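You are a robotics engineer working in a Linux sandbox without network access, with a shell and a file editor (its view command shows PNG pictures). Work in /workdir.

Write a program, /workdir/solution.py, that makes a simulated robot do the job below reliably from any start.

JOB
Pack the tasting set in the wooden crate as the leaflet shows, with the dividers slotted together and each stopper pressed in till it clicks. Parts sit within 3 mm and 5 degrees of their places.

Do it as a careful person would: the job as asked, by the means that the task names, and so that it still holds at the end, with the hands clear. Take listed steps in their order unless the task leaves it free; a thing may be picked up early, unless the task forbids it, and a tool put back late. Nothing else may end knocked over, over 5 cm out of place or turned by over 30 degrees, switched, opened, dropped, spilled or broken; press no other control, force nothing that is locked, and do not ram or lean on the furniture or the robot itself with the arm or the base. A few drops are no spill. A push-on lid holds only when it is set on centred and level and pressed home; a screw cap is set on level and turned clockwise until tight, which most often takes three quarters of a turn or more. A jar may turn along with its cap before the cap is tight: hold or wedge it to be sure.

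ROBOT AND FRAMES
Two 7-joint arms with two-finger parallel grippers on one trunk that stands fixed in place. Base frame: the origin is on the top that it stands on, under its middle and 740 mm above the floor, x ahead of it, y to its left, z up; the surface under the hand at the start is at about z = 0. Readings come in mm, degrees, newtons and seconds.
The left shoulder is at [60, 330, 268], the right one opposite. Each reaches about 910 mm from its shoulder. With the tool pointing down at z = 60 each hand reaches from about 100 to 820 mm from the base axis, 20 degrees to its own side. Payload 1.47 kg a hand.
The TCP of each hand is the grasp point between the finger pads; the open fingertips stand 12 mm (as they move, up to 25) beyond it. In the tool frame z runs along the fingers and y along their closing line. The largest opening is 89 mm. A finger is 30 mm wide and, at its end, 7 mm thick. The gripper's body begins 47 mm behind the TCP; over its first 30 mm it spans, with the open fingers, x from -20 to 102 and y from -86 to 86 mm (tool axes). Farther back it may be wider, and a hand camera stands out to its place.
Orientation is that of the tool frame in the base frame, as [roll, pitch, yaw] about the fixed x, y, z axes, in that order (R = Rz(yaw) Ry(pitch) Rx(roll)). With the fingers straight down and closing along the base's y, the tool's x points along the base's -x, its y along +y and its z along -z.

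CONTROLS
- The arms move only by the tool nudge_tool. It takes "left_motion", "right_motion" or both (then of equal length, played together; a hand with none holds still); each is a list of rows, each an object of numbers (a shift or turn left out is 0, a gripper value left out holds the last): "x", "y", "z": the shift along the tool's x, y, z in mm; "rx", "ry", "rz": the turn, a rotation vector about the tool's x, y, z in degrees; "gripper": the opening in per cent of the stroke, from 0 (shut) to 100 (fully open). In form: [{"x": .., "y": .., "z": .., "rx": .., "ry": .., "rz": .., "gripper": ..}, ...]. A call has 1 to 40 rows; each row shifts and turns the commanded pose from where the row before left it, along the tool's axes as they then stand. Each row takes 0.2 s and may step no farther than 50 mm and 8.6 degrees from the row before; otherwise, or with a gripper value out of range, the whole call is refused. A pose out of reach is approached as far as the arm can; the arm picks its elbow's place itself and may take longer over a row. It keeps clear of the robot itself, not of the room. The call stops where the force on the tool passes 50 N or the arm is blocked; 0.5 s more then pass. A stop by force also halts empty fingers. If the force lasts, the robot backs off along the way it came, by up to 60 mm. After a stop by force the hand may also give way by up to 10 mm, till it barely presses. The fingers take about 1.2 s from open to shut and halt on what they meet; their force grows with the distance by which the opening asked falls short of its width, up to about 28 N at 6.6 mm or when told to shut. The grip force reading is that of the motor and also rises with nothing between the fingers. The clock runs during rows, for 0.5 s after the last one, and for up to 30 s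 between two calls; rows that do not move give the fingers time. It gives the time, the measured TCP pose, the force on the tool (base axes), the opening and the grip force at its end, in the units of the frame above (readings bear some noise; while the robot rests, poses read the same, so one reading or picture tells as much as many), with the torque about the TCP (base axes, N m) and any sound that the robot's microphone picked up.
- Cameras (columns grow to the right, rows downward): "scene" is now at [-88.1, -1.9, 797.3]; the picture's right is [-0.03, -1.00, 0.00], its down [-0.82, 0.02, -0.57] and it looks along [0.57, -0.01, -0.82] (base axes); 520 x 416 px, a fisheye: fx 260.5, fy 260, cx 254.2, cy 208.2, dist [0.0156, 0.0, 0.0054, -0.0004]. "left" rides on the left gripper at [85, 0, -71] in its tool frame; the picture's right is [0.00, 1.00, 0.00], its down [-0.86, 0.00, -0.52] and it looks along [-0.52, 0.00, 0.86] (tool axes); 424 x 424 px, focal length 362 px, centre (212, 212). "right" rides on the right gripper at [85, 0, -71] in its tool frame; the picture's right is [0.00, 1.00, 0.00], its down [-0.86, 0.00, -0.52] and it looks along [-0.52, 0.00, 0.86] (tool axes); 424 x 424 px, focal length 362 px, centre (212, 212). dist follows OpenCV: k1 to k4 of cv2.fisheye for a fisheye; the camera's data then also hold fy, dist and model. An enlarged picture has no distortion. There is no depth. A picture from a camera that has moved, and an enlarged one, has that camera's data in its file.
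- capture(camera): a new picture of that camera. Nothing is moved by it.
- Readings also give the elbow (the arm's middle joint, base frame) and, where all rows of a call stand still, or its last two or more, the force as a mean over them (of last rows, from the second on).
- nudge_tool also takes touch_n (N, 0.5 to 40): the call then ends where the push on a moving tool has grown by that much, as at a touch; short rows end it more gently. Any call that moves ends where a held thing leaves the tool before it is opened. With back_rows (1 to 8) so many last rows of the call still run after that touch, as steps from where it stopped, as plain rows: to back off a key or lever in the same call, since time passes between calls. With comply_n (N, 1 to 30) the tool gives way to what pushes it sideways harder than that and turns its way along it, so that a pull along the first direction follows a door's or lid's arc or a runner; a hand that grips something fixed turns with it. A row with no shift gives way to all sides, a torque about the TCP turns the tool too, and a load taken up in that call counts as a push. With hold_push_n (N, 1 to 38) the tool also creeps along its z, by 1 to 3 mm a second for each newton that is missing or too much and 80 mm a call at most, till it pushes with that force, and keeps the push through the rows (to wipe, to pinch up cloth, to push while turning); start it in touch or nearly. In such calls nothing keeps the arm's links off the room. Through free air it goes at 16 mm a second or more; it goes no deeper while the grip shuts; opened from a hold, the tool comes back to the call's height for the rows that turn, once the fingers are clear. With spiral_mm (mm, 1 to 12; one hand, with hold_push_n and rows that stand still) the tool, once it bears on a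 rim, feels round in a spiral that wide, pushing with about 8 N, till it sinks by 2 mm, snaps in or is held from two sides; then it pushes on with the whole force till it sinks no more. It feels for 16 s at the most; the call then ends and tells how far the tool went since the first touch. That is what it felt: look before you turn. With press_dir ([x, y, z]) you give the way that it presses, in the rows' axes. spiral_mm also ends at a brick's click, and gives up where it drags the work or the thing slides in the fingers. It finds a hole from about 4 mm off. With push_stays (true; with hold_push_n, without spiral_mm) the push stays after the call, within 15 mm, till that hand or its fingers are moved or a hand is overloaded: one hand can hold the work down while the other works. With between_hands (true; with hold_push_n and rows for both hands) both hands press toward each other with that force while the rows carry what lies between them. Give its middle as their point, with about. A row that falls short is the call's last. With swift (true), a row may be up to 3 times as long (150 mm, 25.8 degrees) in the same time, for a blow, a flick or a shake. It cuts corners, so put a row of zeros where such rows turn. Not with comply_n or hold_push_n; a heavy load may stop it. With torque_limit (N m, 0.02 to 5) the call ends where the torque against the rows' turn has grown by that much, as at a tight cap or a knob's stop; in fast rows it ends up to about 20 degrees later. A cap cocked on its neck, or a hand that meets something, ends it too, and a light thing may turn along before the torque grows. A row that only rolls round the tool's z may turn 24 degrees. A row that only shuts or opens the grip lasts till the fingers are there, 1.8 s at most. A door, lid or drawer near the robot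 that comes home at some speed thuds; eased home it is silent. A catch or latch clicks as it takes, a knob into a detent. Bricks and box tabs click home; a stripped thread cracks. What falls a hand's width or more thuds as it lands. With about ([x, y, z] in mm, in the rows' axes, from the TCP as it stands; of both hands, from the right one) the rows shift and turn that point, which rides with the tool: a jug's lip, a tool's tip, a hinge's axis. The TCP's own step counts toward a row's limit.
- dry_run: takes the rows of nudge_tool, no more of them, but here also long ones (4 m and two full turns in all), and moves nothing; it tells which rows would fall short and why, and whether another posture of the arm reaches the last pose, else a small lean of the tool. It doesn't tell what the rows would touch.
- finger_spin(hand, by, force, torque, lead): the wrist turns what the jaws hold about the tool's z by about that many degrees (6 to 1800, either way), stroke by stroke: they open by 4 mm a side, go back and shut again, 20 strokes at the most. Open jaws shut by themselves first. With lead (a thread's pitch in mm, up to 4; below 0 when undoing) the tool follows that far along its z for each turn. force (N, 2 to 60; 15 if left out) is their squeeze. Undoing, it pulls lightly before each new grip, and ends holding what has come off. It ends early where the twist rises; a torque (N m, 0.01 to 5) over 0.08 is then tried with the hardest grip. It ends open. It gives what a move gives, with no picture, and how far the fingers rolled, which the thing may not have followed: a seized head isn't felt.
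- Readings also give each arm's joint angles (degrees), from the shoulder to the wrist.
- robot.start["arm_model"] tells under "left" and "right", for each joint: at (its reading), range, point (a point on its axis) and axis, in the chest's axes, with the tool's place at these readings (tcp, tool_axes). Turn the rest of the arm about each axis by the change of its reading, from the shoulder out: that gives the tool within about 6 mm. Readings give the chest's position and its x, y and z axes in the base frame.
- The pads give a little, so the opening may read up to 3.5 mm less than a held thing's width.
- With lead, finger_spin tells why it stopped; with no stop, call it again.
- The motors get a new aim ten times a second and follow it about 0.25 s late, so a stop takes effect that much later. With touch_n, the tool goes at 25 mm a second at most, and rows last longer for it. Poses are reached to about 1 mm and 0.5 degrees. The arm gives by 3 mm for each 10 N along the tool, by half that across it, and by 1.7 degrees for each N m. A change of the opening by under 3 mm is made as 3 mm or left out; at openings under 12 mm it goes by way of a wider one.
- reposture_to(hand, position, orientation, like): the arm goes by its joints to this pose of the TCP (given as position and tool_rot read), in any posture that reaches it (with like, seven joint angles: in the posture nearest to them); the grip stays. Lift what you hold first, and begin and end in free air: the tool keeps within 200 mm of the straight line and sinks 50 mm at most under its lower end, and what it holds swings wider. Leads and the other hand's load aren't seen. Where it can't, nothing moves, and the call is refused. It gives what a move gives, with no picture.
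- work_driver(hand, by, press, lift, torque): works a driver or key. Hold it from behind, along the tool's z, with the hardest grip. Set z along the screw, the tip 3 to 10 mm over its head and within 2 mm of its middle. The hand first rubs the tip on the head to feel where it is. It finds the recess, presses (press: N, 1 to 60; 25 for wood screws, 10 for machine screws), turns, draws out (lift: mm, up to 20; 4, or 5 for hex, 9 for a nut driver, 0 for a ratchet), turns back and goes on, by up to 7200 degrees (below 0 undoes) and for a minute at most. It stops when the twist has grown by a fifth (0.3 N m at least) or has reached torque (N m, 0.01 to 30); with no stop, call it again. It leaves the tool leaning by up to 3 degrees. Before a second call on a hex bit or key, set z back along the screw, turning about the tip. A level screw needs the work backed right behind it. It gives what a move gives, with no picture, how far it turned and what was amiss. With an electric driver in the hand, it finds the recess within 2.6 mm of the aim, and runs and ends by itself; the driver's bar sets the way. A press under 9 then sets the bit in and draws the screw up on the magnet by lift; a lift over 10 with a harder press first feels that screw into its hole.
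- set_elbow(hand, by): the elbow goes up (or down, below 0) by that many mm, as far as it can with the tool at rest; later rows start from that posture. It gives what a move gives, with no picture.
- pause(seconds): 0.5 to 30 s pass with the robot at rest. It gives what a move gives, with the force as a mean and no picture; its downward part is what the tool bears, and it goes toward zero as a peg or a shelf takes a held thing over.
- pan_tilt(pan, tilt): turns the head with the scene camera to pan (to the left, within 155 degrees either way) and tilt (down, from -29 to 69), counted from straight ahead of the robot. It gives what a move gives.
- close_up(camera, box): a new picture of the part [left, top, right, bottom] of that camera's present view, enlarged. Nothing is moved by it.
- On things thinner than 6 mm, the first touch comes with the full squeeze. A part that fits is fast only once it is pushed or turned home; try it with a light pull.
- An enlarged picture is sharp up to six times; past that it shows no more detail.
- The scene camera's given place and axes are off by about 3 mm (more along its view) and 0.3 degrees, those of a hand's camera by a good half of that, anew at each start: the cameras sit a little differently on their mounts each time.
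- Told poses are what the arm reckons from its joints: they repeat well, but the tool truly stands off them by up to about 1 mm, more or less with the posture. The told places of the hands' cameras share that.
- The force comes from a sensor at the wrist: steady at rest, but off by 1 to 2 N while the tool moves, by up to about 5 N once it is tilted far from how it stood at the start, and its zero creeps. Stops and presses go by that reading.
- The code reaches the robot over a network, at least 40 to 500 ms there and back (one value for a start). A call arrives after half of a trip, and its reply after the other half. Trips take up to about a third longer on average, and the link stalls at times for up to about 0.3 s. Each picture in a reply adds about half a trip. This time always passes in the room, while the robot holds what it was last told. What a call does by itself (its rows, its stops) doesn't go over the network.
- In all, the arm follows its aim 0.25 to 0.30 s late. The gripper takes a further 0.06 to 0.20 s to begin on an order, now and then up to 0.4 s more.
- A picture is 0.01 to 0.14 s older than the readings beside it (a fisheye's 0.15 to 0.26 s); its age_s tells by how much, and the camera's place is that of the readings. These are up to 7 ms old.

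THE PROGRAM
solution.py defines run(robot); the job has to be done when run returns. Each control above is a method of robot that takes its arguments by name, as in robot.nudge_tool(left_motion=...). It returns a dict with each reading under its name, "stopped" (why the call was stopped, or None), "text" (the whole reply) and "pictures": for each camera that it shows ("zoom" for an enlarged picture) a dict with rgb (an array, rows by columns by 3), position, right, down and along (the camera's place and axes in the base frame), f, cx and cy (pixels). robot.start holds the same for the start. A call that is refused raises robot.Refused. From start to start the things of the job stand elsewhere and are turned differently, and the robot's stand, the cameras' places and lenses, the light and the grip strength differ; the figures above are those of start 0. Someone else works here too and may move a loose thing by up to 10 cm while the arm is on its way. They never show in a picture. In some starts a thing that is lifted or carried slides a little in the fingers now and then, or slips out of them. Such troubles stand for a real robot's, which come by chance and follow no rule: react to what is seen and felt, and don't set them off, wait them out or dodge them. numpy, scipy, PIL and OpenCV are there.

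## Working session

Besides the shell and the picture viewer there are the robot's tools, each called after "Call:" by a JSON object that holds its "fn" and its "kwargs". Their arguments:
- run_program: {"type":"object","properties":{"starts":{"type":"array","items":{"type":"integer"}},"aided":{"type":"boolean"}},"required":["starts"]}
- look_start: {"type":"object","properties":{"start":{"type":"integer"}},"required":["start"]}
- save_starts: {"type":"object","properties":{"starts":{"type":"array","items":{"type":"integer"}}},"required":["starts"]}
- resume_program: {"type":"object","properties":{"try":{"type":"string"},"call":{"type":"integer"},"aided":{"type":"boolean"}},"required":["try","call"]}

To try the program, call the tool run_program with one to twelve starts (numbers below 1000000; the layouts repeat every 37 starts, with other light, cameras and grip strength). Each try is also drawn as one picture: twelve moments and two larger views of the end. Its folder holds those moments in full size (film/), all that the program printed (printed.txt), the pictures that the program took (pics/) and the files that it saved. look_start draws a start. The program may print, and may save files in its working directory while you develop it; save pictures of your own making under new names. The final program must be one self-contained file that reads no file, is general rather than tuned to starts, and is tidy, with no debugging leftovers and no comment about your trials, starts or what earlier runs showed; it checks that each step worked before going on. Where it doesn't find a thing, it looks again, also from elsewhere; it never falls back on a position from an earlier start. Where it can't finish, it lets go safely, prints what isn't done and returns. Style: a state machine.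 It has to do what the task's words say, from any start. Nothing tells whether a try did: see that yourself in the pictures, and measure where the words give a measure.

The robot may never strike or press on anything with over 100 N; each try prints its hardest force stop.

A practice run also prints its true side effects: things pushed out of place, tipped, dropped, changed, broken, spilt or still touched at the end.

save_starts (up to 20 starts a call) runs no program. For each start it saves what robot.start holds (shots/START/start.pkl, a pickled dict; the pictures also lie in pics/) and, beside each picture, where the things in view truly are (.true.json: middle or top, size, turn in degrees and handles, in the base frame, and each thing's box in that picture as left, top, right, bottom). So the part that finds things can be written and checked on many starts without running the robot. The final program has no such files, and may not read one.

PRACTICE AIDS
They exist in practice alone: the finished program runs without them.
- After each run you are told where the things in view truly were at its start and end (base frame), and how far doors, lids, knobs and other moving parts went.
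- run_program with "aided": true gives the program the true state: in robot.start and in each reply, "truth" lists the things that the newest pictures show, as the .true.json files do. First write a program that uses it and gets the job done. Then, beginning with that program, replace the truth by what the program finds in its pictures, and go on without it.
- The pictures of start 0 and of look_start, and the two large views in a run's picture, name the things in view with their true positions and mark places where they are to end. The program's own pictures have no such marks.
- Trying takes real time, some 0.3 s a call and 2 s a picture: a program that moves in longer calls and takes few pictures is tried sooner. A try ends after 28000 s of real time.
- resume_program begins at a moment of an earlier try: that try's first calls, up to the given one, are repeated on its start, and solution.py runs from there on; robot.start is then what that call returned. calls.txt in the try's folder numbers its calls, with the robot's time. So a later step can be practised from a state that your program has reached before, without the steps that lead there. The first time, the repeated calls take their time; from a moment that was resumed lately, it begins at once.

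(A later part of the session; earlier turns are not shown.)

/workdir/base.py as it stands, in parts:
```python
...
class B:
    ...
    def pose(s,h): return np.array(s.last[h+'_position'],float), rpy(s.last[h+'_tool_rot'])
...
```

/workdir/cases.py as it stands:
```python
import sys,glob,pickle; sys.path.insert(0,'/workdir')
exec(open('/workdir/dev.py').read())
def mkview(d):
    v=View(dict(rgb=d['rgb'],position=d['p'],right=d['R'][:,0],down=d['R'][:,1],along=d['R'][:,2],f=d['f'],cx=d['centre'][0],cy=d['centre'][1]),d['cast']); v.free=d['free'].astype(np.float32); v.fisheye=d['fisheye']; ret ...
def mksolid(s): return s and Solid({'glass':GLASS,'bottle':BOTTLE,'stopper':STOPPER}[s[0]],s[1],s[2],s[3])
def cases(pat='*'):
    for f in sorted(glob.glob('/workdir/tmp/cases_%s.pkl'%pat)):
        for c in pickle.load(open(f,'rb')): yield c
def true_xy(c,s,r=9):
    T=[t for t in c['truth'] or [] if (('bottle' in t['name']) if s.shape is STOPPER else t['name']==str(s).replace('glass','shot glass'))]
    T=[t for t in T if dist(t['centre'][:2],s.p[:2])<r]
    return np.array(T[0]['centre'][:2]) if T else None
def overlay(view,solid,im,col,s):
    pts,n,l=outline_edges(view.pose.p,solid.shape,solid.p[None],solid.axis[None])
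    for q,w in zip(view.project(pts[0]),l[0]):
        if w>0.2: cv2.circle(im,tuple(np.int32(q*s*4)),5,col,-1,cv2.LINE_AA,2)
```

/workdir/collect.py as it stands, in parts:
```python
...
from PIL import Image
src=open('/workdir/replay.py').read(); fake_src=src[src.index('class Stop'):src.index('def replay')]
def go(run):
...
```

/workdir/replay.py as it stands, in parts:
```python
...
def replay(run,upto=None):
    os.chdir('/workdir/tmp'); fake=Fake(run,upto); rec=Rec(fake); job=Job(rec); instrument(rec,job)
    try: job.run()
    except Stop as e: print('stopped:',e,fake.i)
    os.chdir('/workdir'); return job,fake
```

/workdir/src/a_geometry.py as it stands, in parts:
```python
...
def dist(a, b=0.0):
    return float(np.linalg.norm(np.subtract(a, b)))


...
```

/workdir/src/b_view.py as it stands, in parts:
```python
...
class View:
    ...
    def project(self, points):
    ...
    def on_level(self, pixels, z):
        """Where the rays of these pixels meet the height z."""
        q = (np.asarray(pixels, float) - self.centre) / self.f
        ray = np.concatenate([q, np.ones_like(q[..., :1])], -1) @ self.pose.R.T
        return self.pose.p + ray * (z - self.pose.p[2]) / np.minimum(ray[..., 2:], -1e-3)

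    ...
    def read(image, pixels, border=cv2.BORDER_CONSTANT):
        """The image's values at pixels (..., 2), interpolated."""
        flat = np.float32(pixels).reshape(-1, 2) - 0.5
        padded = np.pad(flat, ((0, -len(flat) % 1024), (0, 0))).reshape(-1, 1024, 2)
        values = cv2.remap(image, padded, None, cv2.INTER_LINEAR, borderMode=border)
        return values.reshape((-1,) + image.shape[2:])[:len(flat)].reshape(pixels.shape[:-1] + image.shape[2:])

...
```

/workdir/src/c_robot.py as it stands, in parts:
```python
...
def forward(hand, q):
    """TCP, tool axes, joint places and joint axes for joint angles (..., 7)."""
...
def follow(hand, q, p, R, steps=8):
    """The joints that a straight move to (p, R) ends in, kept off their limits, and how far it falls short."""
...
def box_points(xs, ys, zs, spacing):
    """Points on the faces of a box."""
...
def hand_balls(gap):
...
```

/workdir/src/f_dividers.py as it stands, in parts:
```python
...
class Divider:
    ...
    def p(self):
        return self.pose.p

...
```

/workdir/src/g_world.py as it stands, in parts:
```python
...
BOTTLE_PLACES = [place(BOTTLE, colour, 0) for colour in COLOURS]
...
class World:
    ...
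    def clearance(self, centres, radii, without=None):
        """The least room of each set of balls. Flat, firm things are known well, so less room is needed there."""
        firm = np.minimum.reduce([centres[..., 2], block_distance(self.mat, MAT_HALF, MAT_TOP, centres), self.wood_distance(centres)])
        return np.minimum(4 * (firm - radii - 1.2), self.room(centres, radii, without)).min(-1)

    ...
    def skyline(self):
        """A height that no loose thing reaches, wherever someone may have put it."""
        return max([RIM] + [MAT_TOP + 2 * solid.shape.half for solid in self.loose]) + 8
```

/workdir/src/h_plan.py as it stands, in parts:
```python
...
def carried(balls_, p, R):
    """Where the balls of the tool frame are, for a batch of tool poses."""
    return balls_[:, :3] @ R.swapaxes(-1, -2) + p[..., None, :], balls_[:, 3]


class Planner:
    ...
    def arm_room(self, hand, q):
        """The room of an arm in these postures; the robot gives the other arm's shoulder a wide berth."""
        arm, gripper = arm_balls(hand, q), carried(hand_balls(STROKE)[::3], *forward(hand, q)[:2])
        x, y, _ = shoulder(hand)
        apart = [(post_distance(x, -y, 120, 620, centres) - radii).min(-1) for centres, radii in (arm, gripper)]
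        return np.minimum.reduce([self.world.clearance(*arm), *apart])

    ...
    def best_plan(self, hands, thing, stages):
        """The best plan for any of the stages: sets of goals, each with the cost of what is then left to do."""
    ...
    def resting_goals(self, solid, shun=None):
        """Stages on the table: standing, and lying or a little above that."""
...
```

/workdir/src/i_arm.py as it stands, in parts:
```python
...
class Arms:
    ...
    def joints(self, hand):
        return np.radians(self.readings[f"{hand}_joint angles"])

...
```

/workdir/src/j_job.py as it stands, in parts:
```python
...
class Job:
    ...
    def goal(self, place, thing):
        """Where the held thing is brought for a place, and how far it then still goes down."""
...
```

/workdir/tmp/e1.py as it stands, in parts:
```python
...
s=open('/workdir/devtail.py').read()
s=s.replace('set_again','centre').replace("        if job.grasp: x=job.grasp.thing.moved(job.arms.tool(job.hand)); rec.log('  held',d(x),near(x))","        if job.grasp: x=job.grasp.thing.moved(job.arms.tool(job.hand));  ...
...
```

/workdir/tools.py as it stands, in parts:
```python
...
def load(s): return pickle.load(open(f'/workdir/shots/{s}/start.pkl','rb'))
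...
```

```bash
cd /workdir && cat replay.py; python3 - <<'E'
import pickle,glob,numpy as np
first,calls=pickle.load(open(glob.glob('/workdir/runs/024_start5*')[0]+'/calls.pkl','rb'))
for i in (646,647,648):
    print([{k:round(v,2) for k,v in r.items()} for r in calls[i][1]['right_motion']][:3]); print(calls[i][2]['text'][:500])
E
sed -n 203,210p runs/024_start5*/log.txt | cut -c1-250
```

```text
"replay(run, upto): runs the present src against a recorded try; stops (raising Stop) at call number upto or where the calls diverge"
import sys,os,glob,pickle; sys.path.insert(0,'/workdir')
exec(open('/workdir/dev.py').read())
OPT=dict(replay=1); exec(open('/workdir/devtail.py').read())
class Stop(BaseException): pass
class Fake:
    class Refused(Exception): pass
    def __init__(s,run,upto=None):
        s.dir=glob.glob('/workdir/runs/%s*'%run)[0]; s.start,s.calls=pickle.load(open(s.dir+'/calls.pkl','rb')); s.i=0; s.upto=upto
        s.files=sorted((f for f in glob.glob(s.dir+'/pics/*.png') if not os.path.basename(f).startswith('000')),key=lambda f:int(os.path.basename(f).split('_')[0]))
        s.pic={}; k=0
        for i,(n,kw,r) in enumerate(s.calls):
            if isinstance(r,dict) and r.get('pictures'):
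                for c in r['pictures']:
                    if k<len(s.files): s.pic[i,c]=s.files[k]
                    k+=1
    def reply(s,i):
        r=dict(s.calls[i][2])
        if r.get('pictures'): r['pictures']={c:dict(v,rgb=np.array(Image.open(s.pic[i,c]).convert('RGB'))) for c,v in r['pictures'].items()}
        return r
    def __getattr__(s,name):
        def call(**kw):
            if s.i==s.upto or s.i>=len(s.calls): raise Stop('end')
            n,k,r=s.calls[s.i]
            if n!=name: raise Stop('diverged at %d: %s was %s'%(s.i,name,n))
            s.i+=1
            if isinstance(r,str): raise s.Refused(r)
            return s.reply(s.i-1)
        return call
def replay(run,upto=None):
    os.chdir('/workdir/tmp'); fake=Fake(run,upto); rec=Rec(fake); job=Job(rec); instrument(rec,job)
    try: job.run()
    except Stop as e: print('stopped:',e,fake.i)
    os.chdir('/workdir'); return job,fake
[{'x': -0.0, 'y': 1.0, 'z': -0.01, 'rx': 0.0, 'ry': 0.0, 'rz': 0.0}, {}]
clock: 1041.9
left_position: [-130.3, 750.2, 329.5]
left_tool_rot: [-179.9, 0.1, -149.8]
left_wrist_force: [0.5, 0.6, 0.2]
left_wrist_torque: [-0.07, 0.09, -0.01]
left_finger_gap: 88.3
left_finger_force: 0.0
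left_joint angles: [-108.8, -3.5, -5.4, 104.2, -0.2, 79.4, 96.0]
left_elbow: [44.0, 361.0, 564.0]
right_position: [357.2, -41.2, 150.3]
right_tool_rot: [-179.7, 0.0, 90.2]
right_wrist_force: [0.6, 0.0, 0.0]
right_wrist_torque: [-0.01, 0.1, 0.0]
right_finger_gap: 52.4
right_finger_force: 0.1

[{'x': 0.0, 'y': 0.05, 'z': 10.0, 'rx': 0.0, 'ry': 0.0, 'rz': 0.0}, {'x': 0.0, 'y': 0.05, 'z': 10.0, 'rx': 0.0, 'ry': 0.0, 'rz': 0.0}, {'x': 0.0, 'y': 0.05, 'z': 10.0, 'rx': 0.0, 'ry': 0.0, 'rz': 0.0}]
clock: 1045.4
left_position: [-130.3, 750.2, 329.5]
left_tool_rot: [-179.9, 0.1, -149.8]
left_wrist_force: [0.5, 0.7, 0.3]
left_wrist_torque: [-0.09, 0.09, -0.01]
left_finger_gap: 88.3
left_finger_force: 0.1
left_joint angles: [-108.8, -3.5, -5.4, 104.2, -0.2, 79.4, 96.0]
left_elbow: [44.0, 361.0, 564.0]
right_position: [358.6, -39.4, 91.3]
right_tool_rot: [179.9, -0.2, 90.2]
right_wrist_force: [-0.1, 0.1, 1.5]
right_wrist_torque: [0.03, 0.03, 0.03]
right_finger_gap: 52.4
right_finger_force: 0.1
[{'x': 0.02, 'y': 0.01, 'z': -6.0, 'rx': 0.0, 'ry': 0.0, 'rz': 0.0}, {}]
clock: 1046.5
left_position: [-130.3, 750.2, 329.5]
left_tool_rot: [-179.9, 0.1, -149.8]
left_wrist_force: [0.2, 0.5, 0.3]
left_wrist_torque: [-0.06, 0.04, -0.01]
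left_finger_gap: 88.3
left_finger_force: 0.0
left_joint angles: [-108.8, -3.5, -5.4, 104.2, -0.2, 79.4, 96.0]
left_elbow: [44.0, 361.0, 564.0]
right_position: [358.2, -39.9, 96.6]
right_tool_rot: [180.0, -0.2, 90.2]
right_wrist_force: [0.6, 0.3, 0.1]
right_wrist_torque: [-0.05, 0.11, -0.01]
right_finger_gap: 52.4
right_finger_force: 0.
637/1029   lower 0.8 xy [0.7 0.3] F [-0.1, 2.0, 0.2]
641/1035 STATE choose cpu 37
641/1035   plan green glass [356.7 -41.4  39. ] ax [0.0, 0.0, 1.0] right b0 w44 c0/4/4 lean 0/0 way [0. 0. 1.] to green glass [364.8 158.6  46. ] ax [0.0, 0.0, 1.0]
641/1035 STATE take cpu 37
646/1040   fit track green glass [357.  -41.6  39. ] ax [0.0, 0.0, 1.0] moved [ 0.3 -0.2  0. ] 0deg q0.66 err [-0.   0.4  0. ] tilt 0
649/1046 TROUBLE take the fingers met something on their way to the green glass
649/1046 STATE recover cpu 38
654/1052 STATE survey cpu 38
```

```bash
cd /workdir && sed -n 210,232p runs/024_start5*/log.txt | cut -c1-200; python3 - <<'E'
import pickle,glob,numpy as np
first,calls=pickle.load(open(glob.glob('/workdir/runs/024_start5*')[0]+'/calls.pkl','rb'))
for i in range(630,700):
    r=calls[i][2]
    if isinstance(r,dict) and r.get('truth'):
        print(i,calls[i][0],[(t['centre'],t.get('tilt')) for t in r['truth'] if t['name']=='green shot glass' and abs(t['centre'][0]-357)<40 and abs(t['centre'][1]+41)<60])
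E
```

```text
654/1052 STATE survey cpu 38
659/1062   REPOSTURE right
661/1062   crate find_crate [364.4 130.2] -89.9 q0.68 [array([365., 131.])]
661/1062   mat [354.4 129.6] q0.34
688/1109   drift right [-30.  -4.  18.  -0.  16.   1. -18.] [ 49. -44.   2. 136.  -6.  82.  51.]
693/1115   drift right [ 26.  -3. -16.  -0. -16.   1.  16.] [-21. -49.  -1. 141.   4.  76. -22.]
694/1115   crate survey [364.2 130.1] -89.9 q0.62 [array([365., 131.])]
694/1115 STATE take_stock cpu 43
694/1115   identify 8 views; unseen [] 
      green glass [386.1 -48.6  39. ] ax [0.0, 0.0, 1.0] q0.51 err [0.1 0.4 0. ] tilt 0 
      orange bottle [307.1 216.5  62.5] ax [0.0, 0.0, 1.0] q0.40 err [ 0.1  0.5 -0.5] tilt 0 
      stopper [ 530.9 -310.1   12. ] ax [0.0, 0.0, 1.0] q0.56 
722/1171   drift right [-33.   7.  46.  -0. -23.   2.  14.] [ 67.  25.  -0.  80.   8.  75. -95.]
723/1171   identify 14 views; unseen [] 
      orange bottle [307.7 216.5  62.5] ax [0.0, 0.0, 1.0] q0.47 err [ 0.7  0.5 -0.5] tilt 0 
      stopper [ 531.  -309.8   12. ] ax [0.0, 0.0, 1.0] q0.50 
723/1171 STATE choose cpu 46
723/1171   plan stopper [ 531.  -309.8   12. ] ax [0.0, 0.0, 1.0] right b0 w24 c0/4/4 lean 0/0 way [0. 0. 1.] to stopper [307.7 216.5 120. ] ax [0.0, 0.0, 1.0]
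723/1171 STATE take cpu 46
730/1180   fit track stopper [ 531.1 -310.2   12. ] ax [0.0, 0.0, 1.0] moved [ 0.1 -0.4  0. ] 0deg q0.62 
733/1188   gap 23.9
737/1190 STATE carry cpu 47
745/1199   offset orange bottle [-1.7 -0.8] q0.57 err [-0.4  1.3 -0.5] tilt 0
630 nudge_tool [([357.0, -42.0, 39.0], 0)]
631 nudge_tool [([357.0, -42.0, 39.0], 0)]
632 pause [([357.0, -42.0, 39.0], 0)]
633 nudge_tool [([357.0, -42.0, 39.0], 0)]
634 nudge_tool [([357.0, -42.0, 39.0], 0)]
635 nudge_tool [([357.0, -42.0, 39.0], 0)]
636 pause [([357.0, -42.0, 39.0], 0)]
637 nudge_tool [([357.0, -42.0, 39.0], 0)]
638 nudge_tool [([357.0, -42.0, 39.0], 0)]
639 nudge_tool [([357.0, -42.0, 39.0], 0)]
640 pause [([357.0, -42.0, 39.0], 0)]
641 dry_run [([357.0, -42.0, 39.0], 0)]
642 nudge_tool [([357.0, -42.0, 39.0], 0)]
643 pause [([357.0, -42.0, 39.0], 0)]
644 dry_run [([357.0, -42.0, 39.0], 0)]
645 capture [([357.0, -42.0, 39.0], 0)]
646 nudge_tool [([357.0, -42.0, 39.0], 0)]
647 nudge_tool [([387.0, -48.0, 39.0], 1)]
648 nudge_tool [([386.0, -49.0, 39.0], 0)]
649 pause [([386.0, -49.0, 39.0], 0)]
650 nudge_tool [([386.0, -49.0, 39.0], 0)]
651 nudge_tool [([386.0, -49.0, 39.0], 0)]
652 nudge_tool [([386.0, -49.0, 39.0], 0)]
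653 pause [([386.0, -49.0, 39.0], 0)]
654 dry_run [([386.0, -49.0, 39.0], 0)]
655 nudge_tool [([386.0, -49.0, 39.0], 0)]
656 nudge_tool [([386.0, -49.0, 39.0], 0)]
657 pause [([386.0, -49.0, 39.0], 0)]
658 reposture_to [([386.0, -49.0, 39.0], 0)]
659 close_up [([386.0, -49.0, 39.0], 0)]
660 close_up [([386.0, -49.0, 39.0], 0)]
661 dry_run [([386.0, -49.0, 39.0], 0)]
662 nudge_tool [([386.0, -49.0, 39.0], 0)]
663 set_elbow [([386.0, -49.0, 39.0], 0)]
664 pause [([386.0, -49.0, 39.0], 0)]
665 capture [([386.0, -49.0, 39.0], 0)]
666 dry_run [([386.0, -49.0, 39.0], 0)]
667 nudge_tool [([386.0, -49.0, 39.0], 0)]
668 nudge_tool [([386.0, -49.0, 39.0], 0)]
669 nudge_tool [([386.0, -49.0, 39.0], 0)]
670 pause [([386.0, -49.0, 39.0], 0)]
671 capture [([386.0, -49.0, 39.0], 0)]
672 dry_run [([386.0, -49.0, 39.0], 0)]
673 nudge_tool [([386.0, -49.0, 39.0], 0)]
674 nudge_tool [([386.0, -49.0, 39.0], 0)]
675 nudge_tool [([386.0, -49.0, 39.0], 0)]
676 pause [([386.0, -49.0, 39.0], 0)]
677 capture [([386.0, -49.0, 39.0], 0)]
678 dry_run [([386.0, -49.0, 39.0], 0)]
679 nudge_tool [([386.0, -49.0, 39.0], 0)]
680 nudge_tool [([386.0, -49.0, 39.0], 0)]
681 nudge_tool [([386.0, -49.0, 39.0], 0)]
682 pause [([386.0, -49.0, 39.0], 0)]
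683 capture [([386.0, -49.0, 39.0], 0)]
684 dry_run [([386.0, -49.0, 39.0], 0)]
685 nudge_tool [([386.0, -49.0, 39.0], 0)]
686 nudge_tool [([386.0, -49.0, 39.0], 0)]
687 pause [([386.0, -49.0, 39.0], 0)]
688 capture [([386.0, -49.0, 39.0], 0)]
689 dry_run [([386.0, -49.0, 39.0], 0)]
690 nudge_tool [([386.0, -49.0, 39.0], 0)]
691 nudge_tool [([386.0, -49.0, 39.0], 0)]
692 pause [([386.0, -49.0, 39.0], 0)]
693 capture [([386.0, -49.0, 39.0], 0)]
694 dry_run [([386.0, -49.0, 39.0], 0)]
695 nudge_tool [([386.0, -49.0, 39.0], 0)]
696 nudge_tool [([386.0, -49.0, 39.0], 0)]
697 pause [([386.0, -49.0, 39.0], 0)]
698 close_up [([386.0, -49.0, 39.0], 0)]
699 dry_run [([386.0, -49.0, 39.0], 0)]
```

```bash
cd /workdir && cat > tmp/r1.py <<'E'
exec(open('/workdir/replay.py').read())
job,fake=replay('024_start4',406)
import pickle
w=job.world; P=job.planner; arms=job.arms
print(np.degrees(arms.joints('right')).round())
b=[s for s in w.loose if str(s)=='orange bottle'][0]
pl=job.plan
print('pick',pl.pick.pose.p,np.degrees(pl.pick.q).round(), np.degrees(follow('right',pl.pick.q,pl.pick.pose.p,pl.pick.pose.R)[0]).round())
print('places',forward('right',follow('right',pl.pick.q,pl.pick.pose.p,pl.pick.pose.R)[0])[2].round())
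for k in range(5):
    P.failed['right'].append(pl.pick.pose)
    pl=P.best_plan(['right','left'],b,[(0,[job.goal(BOTTLE_PLACES[0],b)[0]])]+P.resting_goals(b))
    print(pl.hand,pl.pick.pose.p,np.degrees(pl.pick.q).round(),np.degrees(pl.put.q).round(),pl.cost)
    q0=arms.joints('right'); q=np.linspace(q0,pl.pick.q,9); p,R=forward('right',q)[:2]
    print(p.round().T, P.arm_room('right',q).round())
E
time python3 tmp/r1.py
```

```text
stopped: end 406
[ -4. -56. -93. 154. 160. -49.  84.]
pick [ 147.2 -448.5   29.9] [ -4. -55. -94. 154. 162. -48.  81.] [   6.  -60. -110.  152.  148.  -41.   83.]
places [[  60. -330.  268.]
 [  60. -330.  268.]
 [-192. -357.  414.]
 [-196. -407.  399.]
 [  18. -598.  196.]
 [  18. -598.  196.]
 [  51. -497.  134.]]
right [ 149.5 -447.4   31.9] [ -8. -45. -73. 160. 162. -44. -86.] [-26. -68. -95. 162. 161. -41.  90.] 28.899356410877925
[[ 148.  148.  148.  149.  149.  149.  149.  150.  149.]
 [-449. -450. -450. -450. -450. -450. -449. -449. -447.]
 [ 100.  102.  102.  103.  103.  103.  103.  103.  102.]] [15. 15. 15. 15. 15. 15. 15. 15. 15.]
right [ 154.9 -444.7   33.6] [  4. -31. -39. 163. 154. -45. 142.] [ 12. -24. -44. 157. 155. -44.  79.] 11.15060258674195
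[[ 148.  148.  149.  150.  151.  153.  154.  154.  155.]
 [-449. -451. -452. -452. -451. -450. -449. -447. -445.]
 [ 100.  103.  105.  106.  107.  107.  106.  105.  104.]] [15. 15. 15. 15. 15. 15. 15. 15. 15.]
right [ 154.9 -444.7   33.6] [  4. -31. -39. 163. 154. -45. -38.] [ 12. -23. -46. 156. 156. -43.  76.] 12.058418922734742
[[ 148.  148.  149.  150.  151.  153.  154.  154.  155.]
 [-449. -451. -452. -452. -451. -450. -449. -447. -445.]
 [ 100.  103.  105.  106.  107.  107.  106.  105.  104.]] [15. 15. 15. 15. 15. 15. 15. 15. 15.]
right [ 179.9 -432.1   33.9] [ 15. -30. -40. 161. 154. -45. 151.] [ 22. -23. -45. 156. 156. -44. 132.] 15.711513621130512
[[ 148.  150.  154.  158.  162.  167.  171.  176.  180.]
 [-449. -450. -450. -449. -448. -445. -442. -437. -432.]
 [ 100.  102.  104.  105.  106.  106.  106.  105.  104.]] [15. 15. 15. 15. 15. 15. 15. 15. 15.]
right [ 179.9 -432.1   33.9] [ 15. -30. -40. 161. 154. -45. -29.] [ 13. -20. -53. 152. 156. -43.  69.] 15.703913499854867
[[ 148.  150.  154.  158.  162.  167.  171.  176.  180.]
 [-449. -450. -450. -449. -448. -445. -442. -437. -432.]
 [ 100.  102.  104.  105.  106.  106.  106.  105.  104.]] [15. 15. 15. 15. 15. 15. 15. 15. 15.]
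real	1m3.577s
user	1m2.422s
sys	0m1.150s
```

```bash
cd /workdir && cat > tmp/r1.py <<'E'
exec(open('/workdir/replay.py').read())
job,fake=replay('024_start4',406)
w=job.world; P=job.planner; arms=job.arms
b=[s for s in w.loose if str(s)=='orange bottle'][0]
pl=job.plan
print(w.skyline(), [(str(s),s.p.round()) for s in w.loose if dist(s.p,b.p)<200])
for k in range(2):
    P.failed['right'].append(pl.pick.pose)
    pl=P.best_plan(['right','left'],b,[(0,[job.goal(BOTTLE_PLACES[0],b)[0]])]+P.resting_goals(b))
    g=pl.pick.above
    for dz in (0,20,35,50,80,120):
        q,short=follow('right',pl.pick.q,g.p+dz*Z,g.R,3)
        c,r=carried(hand_balls(53),g.p+dz*Z,g.R)
        print(k,dz,np.degrees(q).round(),'short %.1f'%short,'arm',P.arm_room('right',q).round(1),'hand',w.clearance(c,r).round(1),'lowest',(c[:,2]-r).min().round())
E
time python3 tmp/r1.py
```

```text
stopped: end 406
112.0 [('blue glass', array([ 208., -332.,   39.])), ('orange bottle', array([ 152., -446.,   21.]))]
0 0 [ -7. -49. -73. 160. 158. -45. -80.] short 0.0 arm 15.0 hand 6.5 lowest 75.0
0 20 [ -9. -52. -67. 159. 159. -49. -77.] short 0.0 arm 15.0 hand 6.5 lowest 95.0
0 35 [-10. -54. -64. 158. 160. -52. -75.] short 0.1 arm 15.0 hand 6.5 lowest 110.0
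0 50 [-10. -55. -60. 157. 161. -55. -73.] short 0.1 arm 15.0 hand 6.5 lowest 125.0
0 80 [-10. -58. -55. 155. 164. -60. -69.] short 0.2 arm 15.0 hand 6.5 lowest 155.0
0 120 [ -8. -61. -48. 151. 167. -66. -65.] short 0.3 arm 15.0 hand 6.5 lowest 195.0
1 0 [  4. -31. -39. 163. 154. -45. 142.] short 0.0 arm 15.0 hand 11.6 lowest 82.0
1 20 [  3. -35. -36. 161. 155. -50. 142.] short 0.0 arm 15.0 hand 11.6 lowest 102.0
1 35 [  3. -37. -35. 160. 156. -54. 142.] short 0.0 arm 15.0 hand 11.6 lowest 117.0
1 50 [  2. -39. -33. 158. 156. -57. 141.] short 0.0 arm 15.0 hand 11.6 lowest 132.0
1 80 [  3. -42. -31. 155. 158. -64. 142.] short 0.0 arm 15.0 hand 11.6 lowest 162.0
1 120 [  4. -44. -29. 150. 159. -71. 142.] short 0.0 arm 15.0 hand 11.6 lowest 202.0
real	0m41.833s
user	0m41.454s
sys	0m0.942s
```

```bash
cd /workdir && cat > tmp/t6.py <<'E'
exec(open('/workdir/cases.py').read())
out=[]
for c in cases('024_start6'):
    if c['by']=='track' and c['i'] in (941,942,943):
        v=mkview(c['views'][0]); im=v.rgb.copy(); m=v.free<0.5
        im[m]=(0.7*im[m]+[70,0,0]).astype(np.uint8)
        im=cv2.resize(im,None,fx=2,fy=2)
        for q in v.project(box_points((-100, 82), (-32, 32), (85, 125), 200)): cv2.circle(im,tuple(np.int32(q*2)),4,(0,255,0),-1)
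        out.append(im); print(c['i'],v.pose.p,c['solid'])
cv2.imwrite('/workdir/tmp/m.png',np.hstack(out)[...,::-1])
E
python3 tmp/t6.py
```

```text
942 [ 62.4  26.5 211.8] ('glass', 'blue', array([ 85.3, -55.2,  30. ]), array([0., 0., 1.]))
```

View /workdir/tmp/m.png

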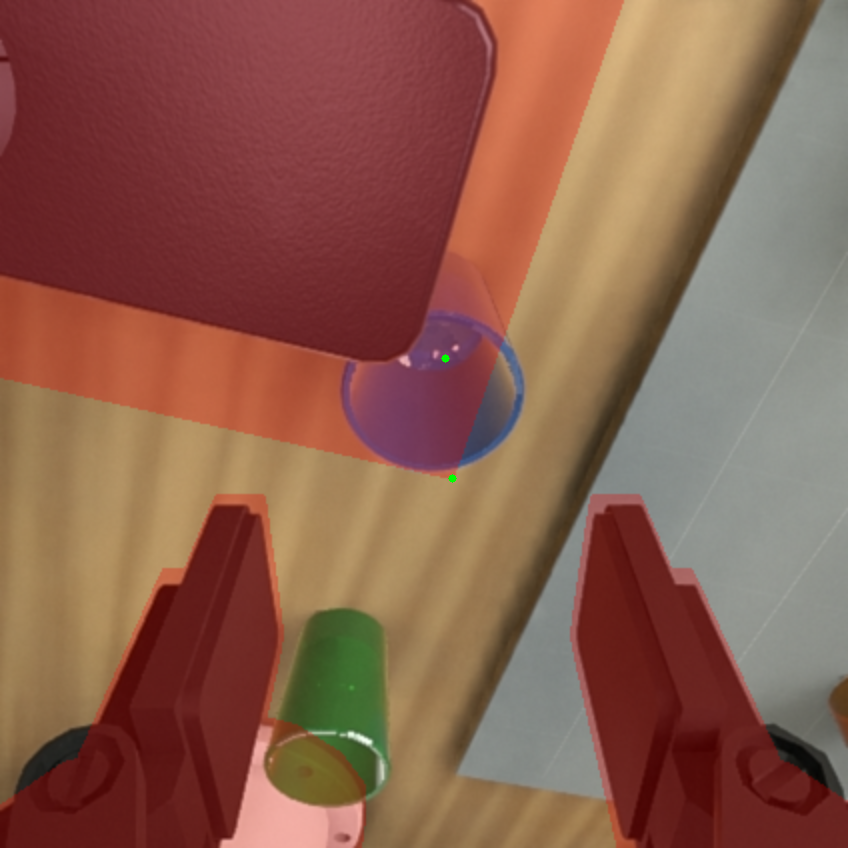

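```bash
cd /workdir && cat > tmp/t6.py <<'E'
exec(open('/workdir/cases.py').read())
for c in cases('024_start6'):
    if c['by']=='track' and c['i']==942:
        v=mkview(c['views'][0])
        for z in (95,105,115,122):
            print(z,v.on_level(np.array([[0,275],[340,355],[430,315],[494,60],[455,0]])/2,z)[:,:2].round().tolist())
E
python3 tmp/t6.py
```

```text
95 [[4.0, -32.0], [62.0, -32.0], [76.0, -20.0], [74.0, 20.0], [67.0, 26.0]]
105 [[9.0, -27.0], [62.0, -27.0], [74.0, -16.0], [73.0, 21.0], [66.0, 26.0]]
115 [[14.0, -22.0], [62.0, -22.0], [73.0, -12.0], [72.0, 21.0], [66.0, 26.0]]
122 [[18.0, -18.0], [62.0, -18.0], [72.0, -9.0], [71.0, 22.0], [66.0, 26.0]]
```

```bash
cd /workdir && cat tmp/t4.py; cat dev.py; time python3 tmp/t4.py
```

```text
exec(open('/workdir/cases.py').read())
for a in sys.argv[1:]: exec(a)
R={}
for n,c in enumerate(cases('024*')):
    s=mksolid(c['solid'])
    if c['by']!='sight_packed': continue
    V=[mkview(v) for v in c['views']]; crate=Pose(*c['crate']); cont=[mksolid(x) for x in c['contents']]
    tests=[(str(s)+(' multi' if len(V)>1 else ''),s)]
    if len(V)==1 and n%2==0 and not c['held']:
        free=[p.moved(crate) for p in GLASS_PLACES+BOTTLE_PLACES]
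        free=[p for p in free if all(dist(p.p[:2],x.p[:2])>20 for x in cont) and not any(dist(t['centre'][:2],p.p[:2])<20 and t['centre'][2]>40 for t in c['truth']) and dist(p.p[:2],s.p[:2])<90 and V[0].sees(p.along(30)[None])[0]>.5]
        tests+=[('EMPTY '+p.shape.name,p) for p in free[:2]]
    for k,s in tests:
        r,q=fit_solid(V,s,3*np.eye(3)[:2],[],(3.0,1.5,0.7),RIM); t=true_xy(c,s)
        if q==0: continue
        q2=edge_score([v for v in V if showing(v,s,RIM)[0]>.25],r,r.p[None],r.axis[None],.7,RIM,.85)[0]
        R.setdefault(k,[]).append((np.nan if t is None else dist(r.p[:2],t),q,q2))
for k in sorted(R):
    a=np.array(R[k]); print('  %-22s n%2d err mean %.2f max %.2f q %.2f %.2f %.2f  plain %.2f %.2f %.2f'%(k,len(a),np.nanmean(a[:,0]),np.nanmax(a[:,0]),*np.percentile(a[:,1],[0,50,100]),*np.percentile(a[:,2],[0,50,100])))
import sys,glob,time; sys.path.insert(0,'/workdir')
from tools import *
for _f in sorted(glob.glob('/workdir/src/*.py')): exec(compile(open(_f).read(),_f,'exec'))
np.set_printoptions(precision=1,suppress=True,linewidth=170)
def tool(d,h): return Pose(np.array(d[h+'_position']),Rotation.from_euler('xyz',d[h+'_tool_rot'],degrees=True).as_matrix())
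def hide(v,st,own=None): hide_robot(v,{h:np.radians(st[h+'_joint angles']) for h in SIDE},{h:tool(st,h) for h in SIDE},{h:st[h+'_finger_gap'] for h in SIDE},own)
MOUNT=Pose(CAMERA_AT,turn(np.radians([-24.39,-24.39,87.58])))
def dataset(s):
    r='009_start%d'%s; V={}
    for h,names in (('right','ABCD'),('left','RK')):
        C={n:P(r,n) for n in names}; cast=np.median([colour_cast(c['rgb']) for c in C.values()],0)
        vs=[View(c,cast) for c in C.values()]
        for v in vs: v.pose=MOUNT
        sh,q=calibrate_mount(vs)
        for n,v in zip(names,vs):
            v.pose=tool(C[n]['state'],h)@MOUNT.shifted(sh); hide(v,C[n]['state'],h); V[n]=v
    cast=colour_cast(P(r,'SR')['rgb'])
    for n in ('SL','SR'):
        c=P(r,n); V[n]=View(c,cast); hide(V[n],c['state'])
    return V
def draw(v,pts,col=(255,0,0),im=None,k=2):
    if im is None:
        im=cv2.resize(v.rgb,None,fx=k,fy=k,interpolation=cv2.INTER_CUBIC); fr=cv2.resize(v.free,None,fx=k,fy=k)<.5; im[fr]=im[fr]//2+np.uint8([60,0,60])
    for u in v.project(np.reshape(pts,(-1,3))):
        if abs(u).max()<1e4: cv2.circle(im,tuple((u*k).astype(int)),0 if k<2 else 1,col,-1)
    return im

_DS=None
def cached_dataset(s):
    global _DS
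    if _DS is None: _DS=pickle.load(open('/workdir/tmp/ds.pkl','rb'))
    V={}
    for n,d in _DS[s].items():
        v=View(dict(rgb=d['rgb'],position=d['p'],right=d['R'][:,0],down=d['R'][:,1],along=d['R'][:,2],f=d['f'],cx=d['centre'][0],cy=d['centre'][1]),d['cast']); v.free=d['free'].copy(); V[n]=v
    return V
  EMPTY bottle           n 1 err mean nan max nan q 0.31 0.31 0.31  plain 0.43 0.43 0.43
  EMPTY glass            n90 err mean nan max nan q 0.07 0.17 0.46  plain 0.19 0.29 0.58
  blue bottle            n14 err mean 0.74 max 2.15 q 0.66 0.68 0.70  plain 0.78 0.80 0.82
  blue glass             n15 err mean 0.68 max 1.37 q 0.57 0.59 0.61  plain 0.69 0.71 0.73
  blue glass multi       n24 err mean 0.64 max 1.66 q 0.48 0.53 0.54  plain 0.60 0.65 0.66
  green bottle           n12 err mean 0.96 max 1.80 q 0.65 0.67 0.69  plain 0.77 0.79 0.81
  green glass            n19 err mean 0.80 max 1.51 q 0.51 0.57 0.61  plain 0.63 0.69 0.73
  green glass multi      n26 err mean 0.70 max 1.38 q 0.45 0.51 0.55  plain 0.57 0.63 0.67
  orange bottle          n14 err mean 2.03 max 14.09 q 0.34 0.59 0.68  plain 0.46 0.71 0.80
  orange glass           n12 err mean 0.60 max 1.05 q 0.42 0.49 0.52  plain 0.54 0.61 0.64
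  orange glass multi     n12 err mean 1.42 max 2.83 q 0.38 0.43 0.47  plain 0.50 0.55 0.59
  stopper                n36 err mean 0.86 max 1.74 q 0.39 0.54 0.60  plain 0.51 0.66 0.72
  stopper multi          n27 err mean 0.73 max 1.32 q 0.43 0.49 0.53  plain 0.55 0.61 0.65/workdir/tmp/t4.py:19: RuntimeWarning: Mean of empty slice
  a=np.array(R[k]); print('  %-22s n%2d err mean %.2f max %.2f q %.2f %.2f %.2f  plain %.2f %.2f %.2f'%(k,len(a),np.nanmean(a[:,0]),np.nanmax(a[:,0]),*np.percentile(a[:,1],[0,50,100]),*np.percentile(a[:,2],[0,50,100])))
/workdir/tmp/t4.py:19: RuntimeWarning: All-NaN slice encountered
  a=np.array(R[k]); print('  %-22s n%2d err mean %.2f max %.2f q %.2f %.2f %.2f  plain %.2f %.2f %.2f'%(k,len(a),np.nanmean(a[:,0]),np.nanmax(a[:,0]),*np.percentile(a[:,1],[0,50,100]),*np.percentile(a[:,2],[0,50,100])))

real	0m21.348s
user	0m20.856s
sys	0m0.514s
```

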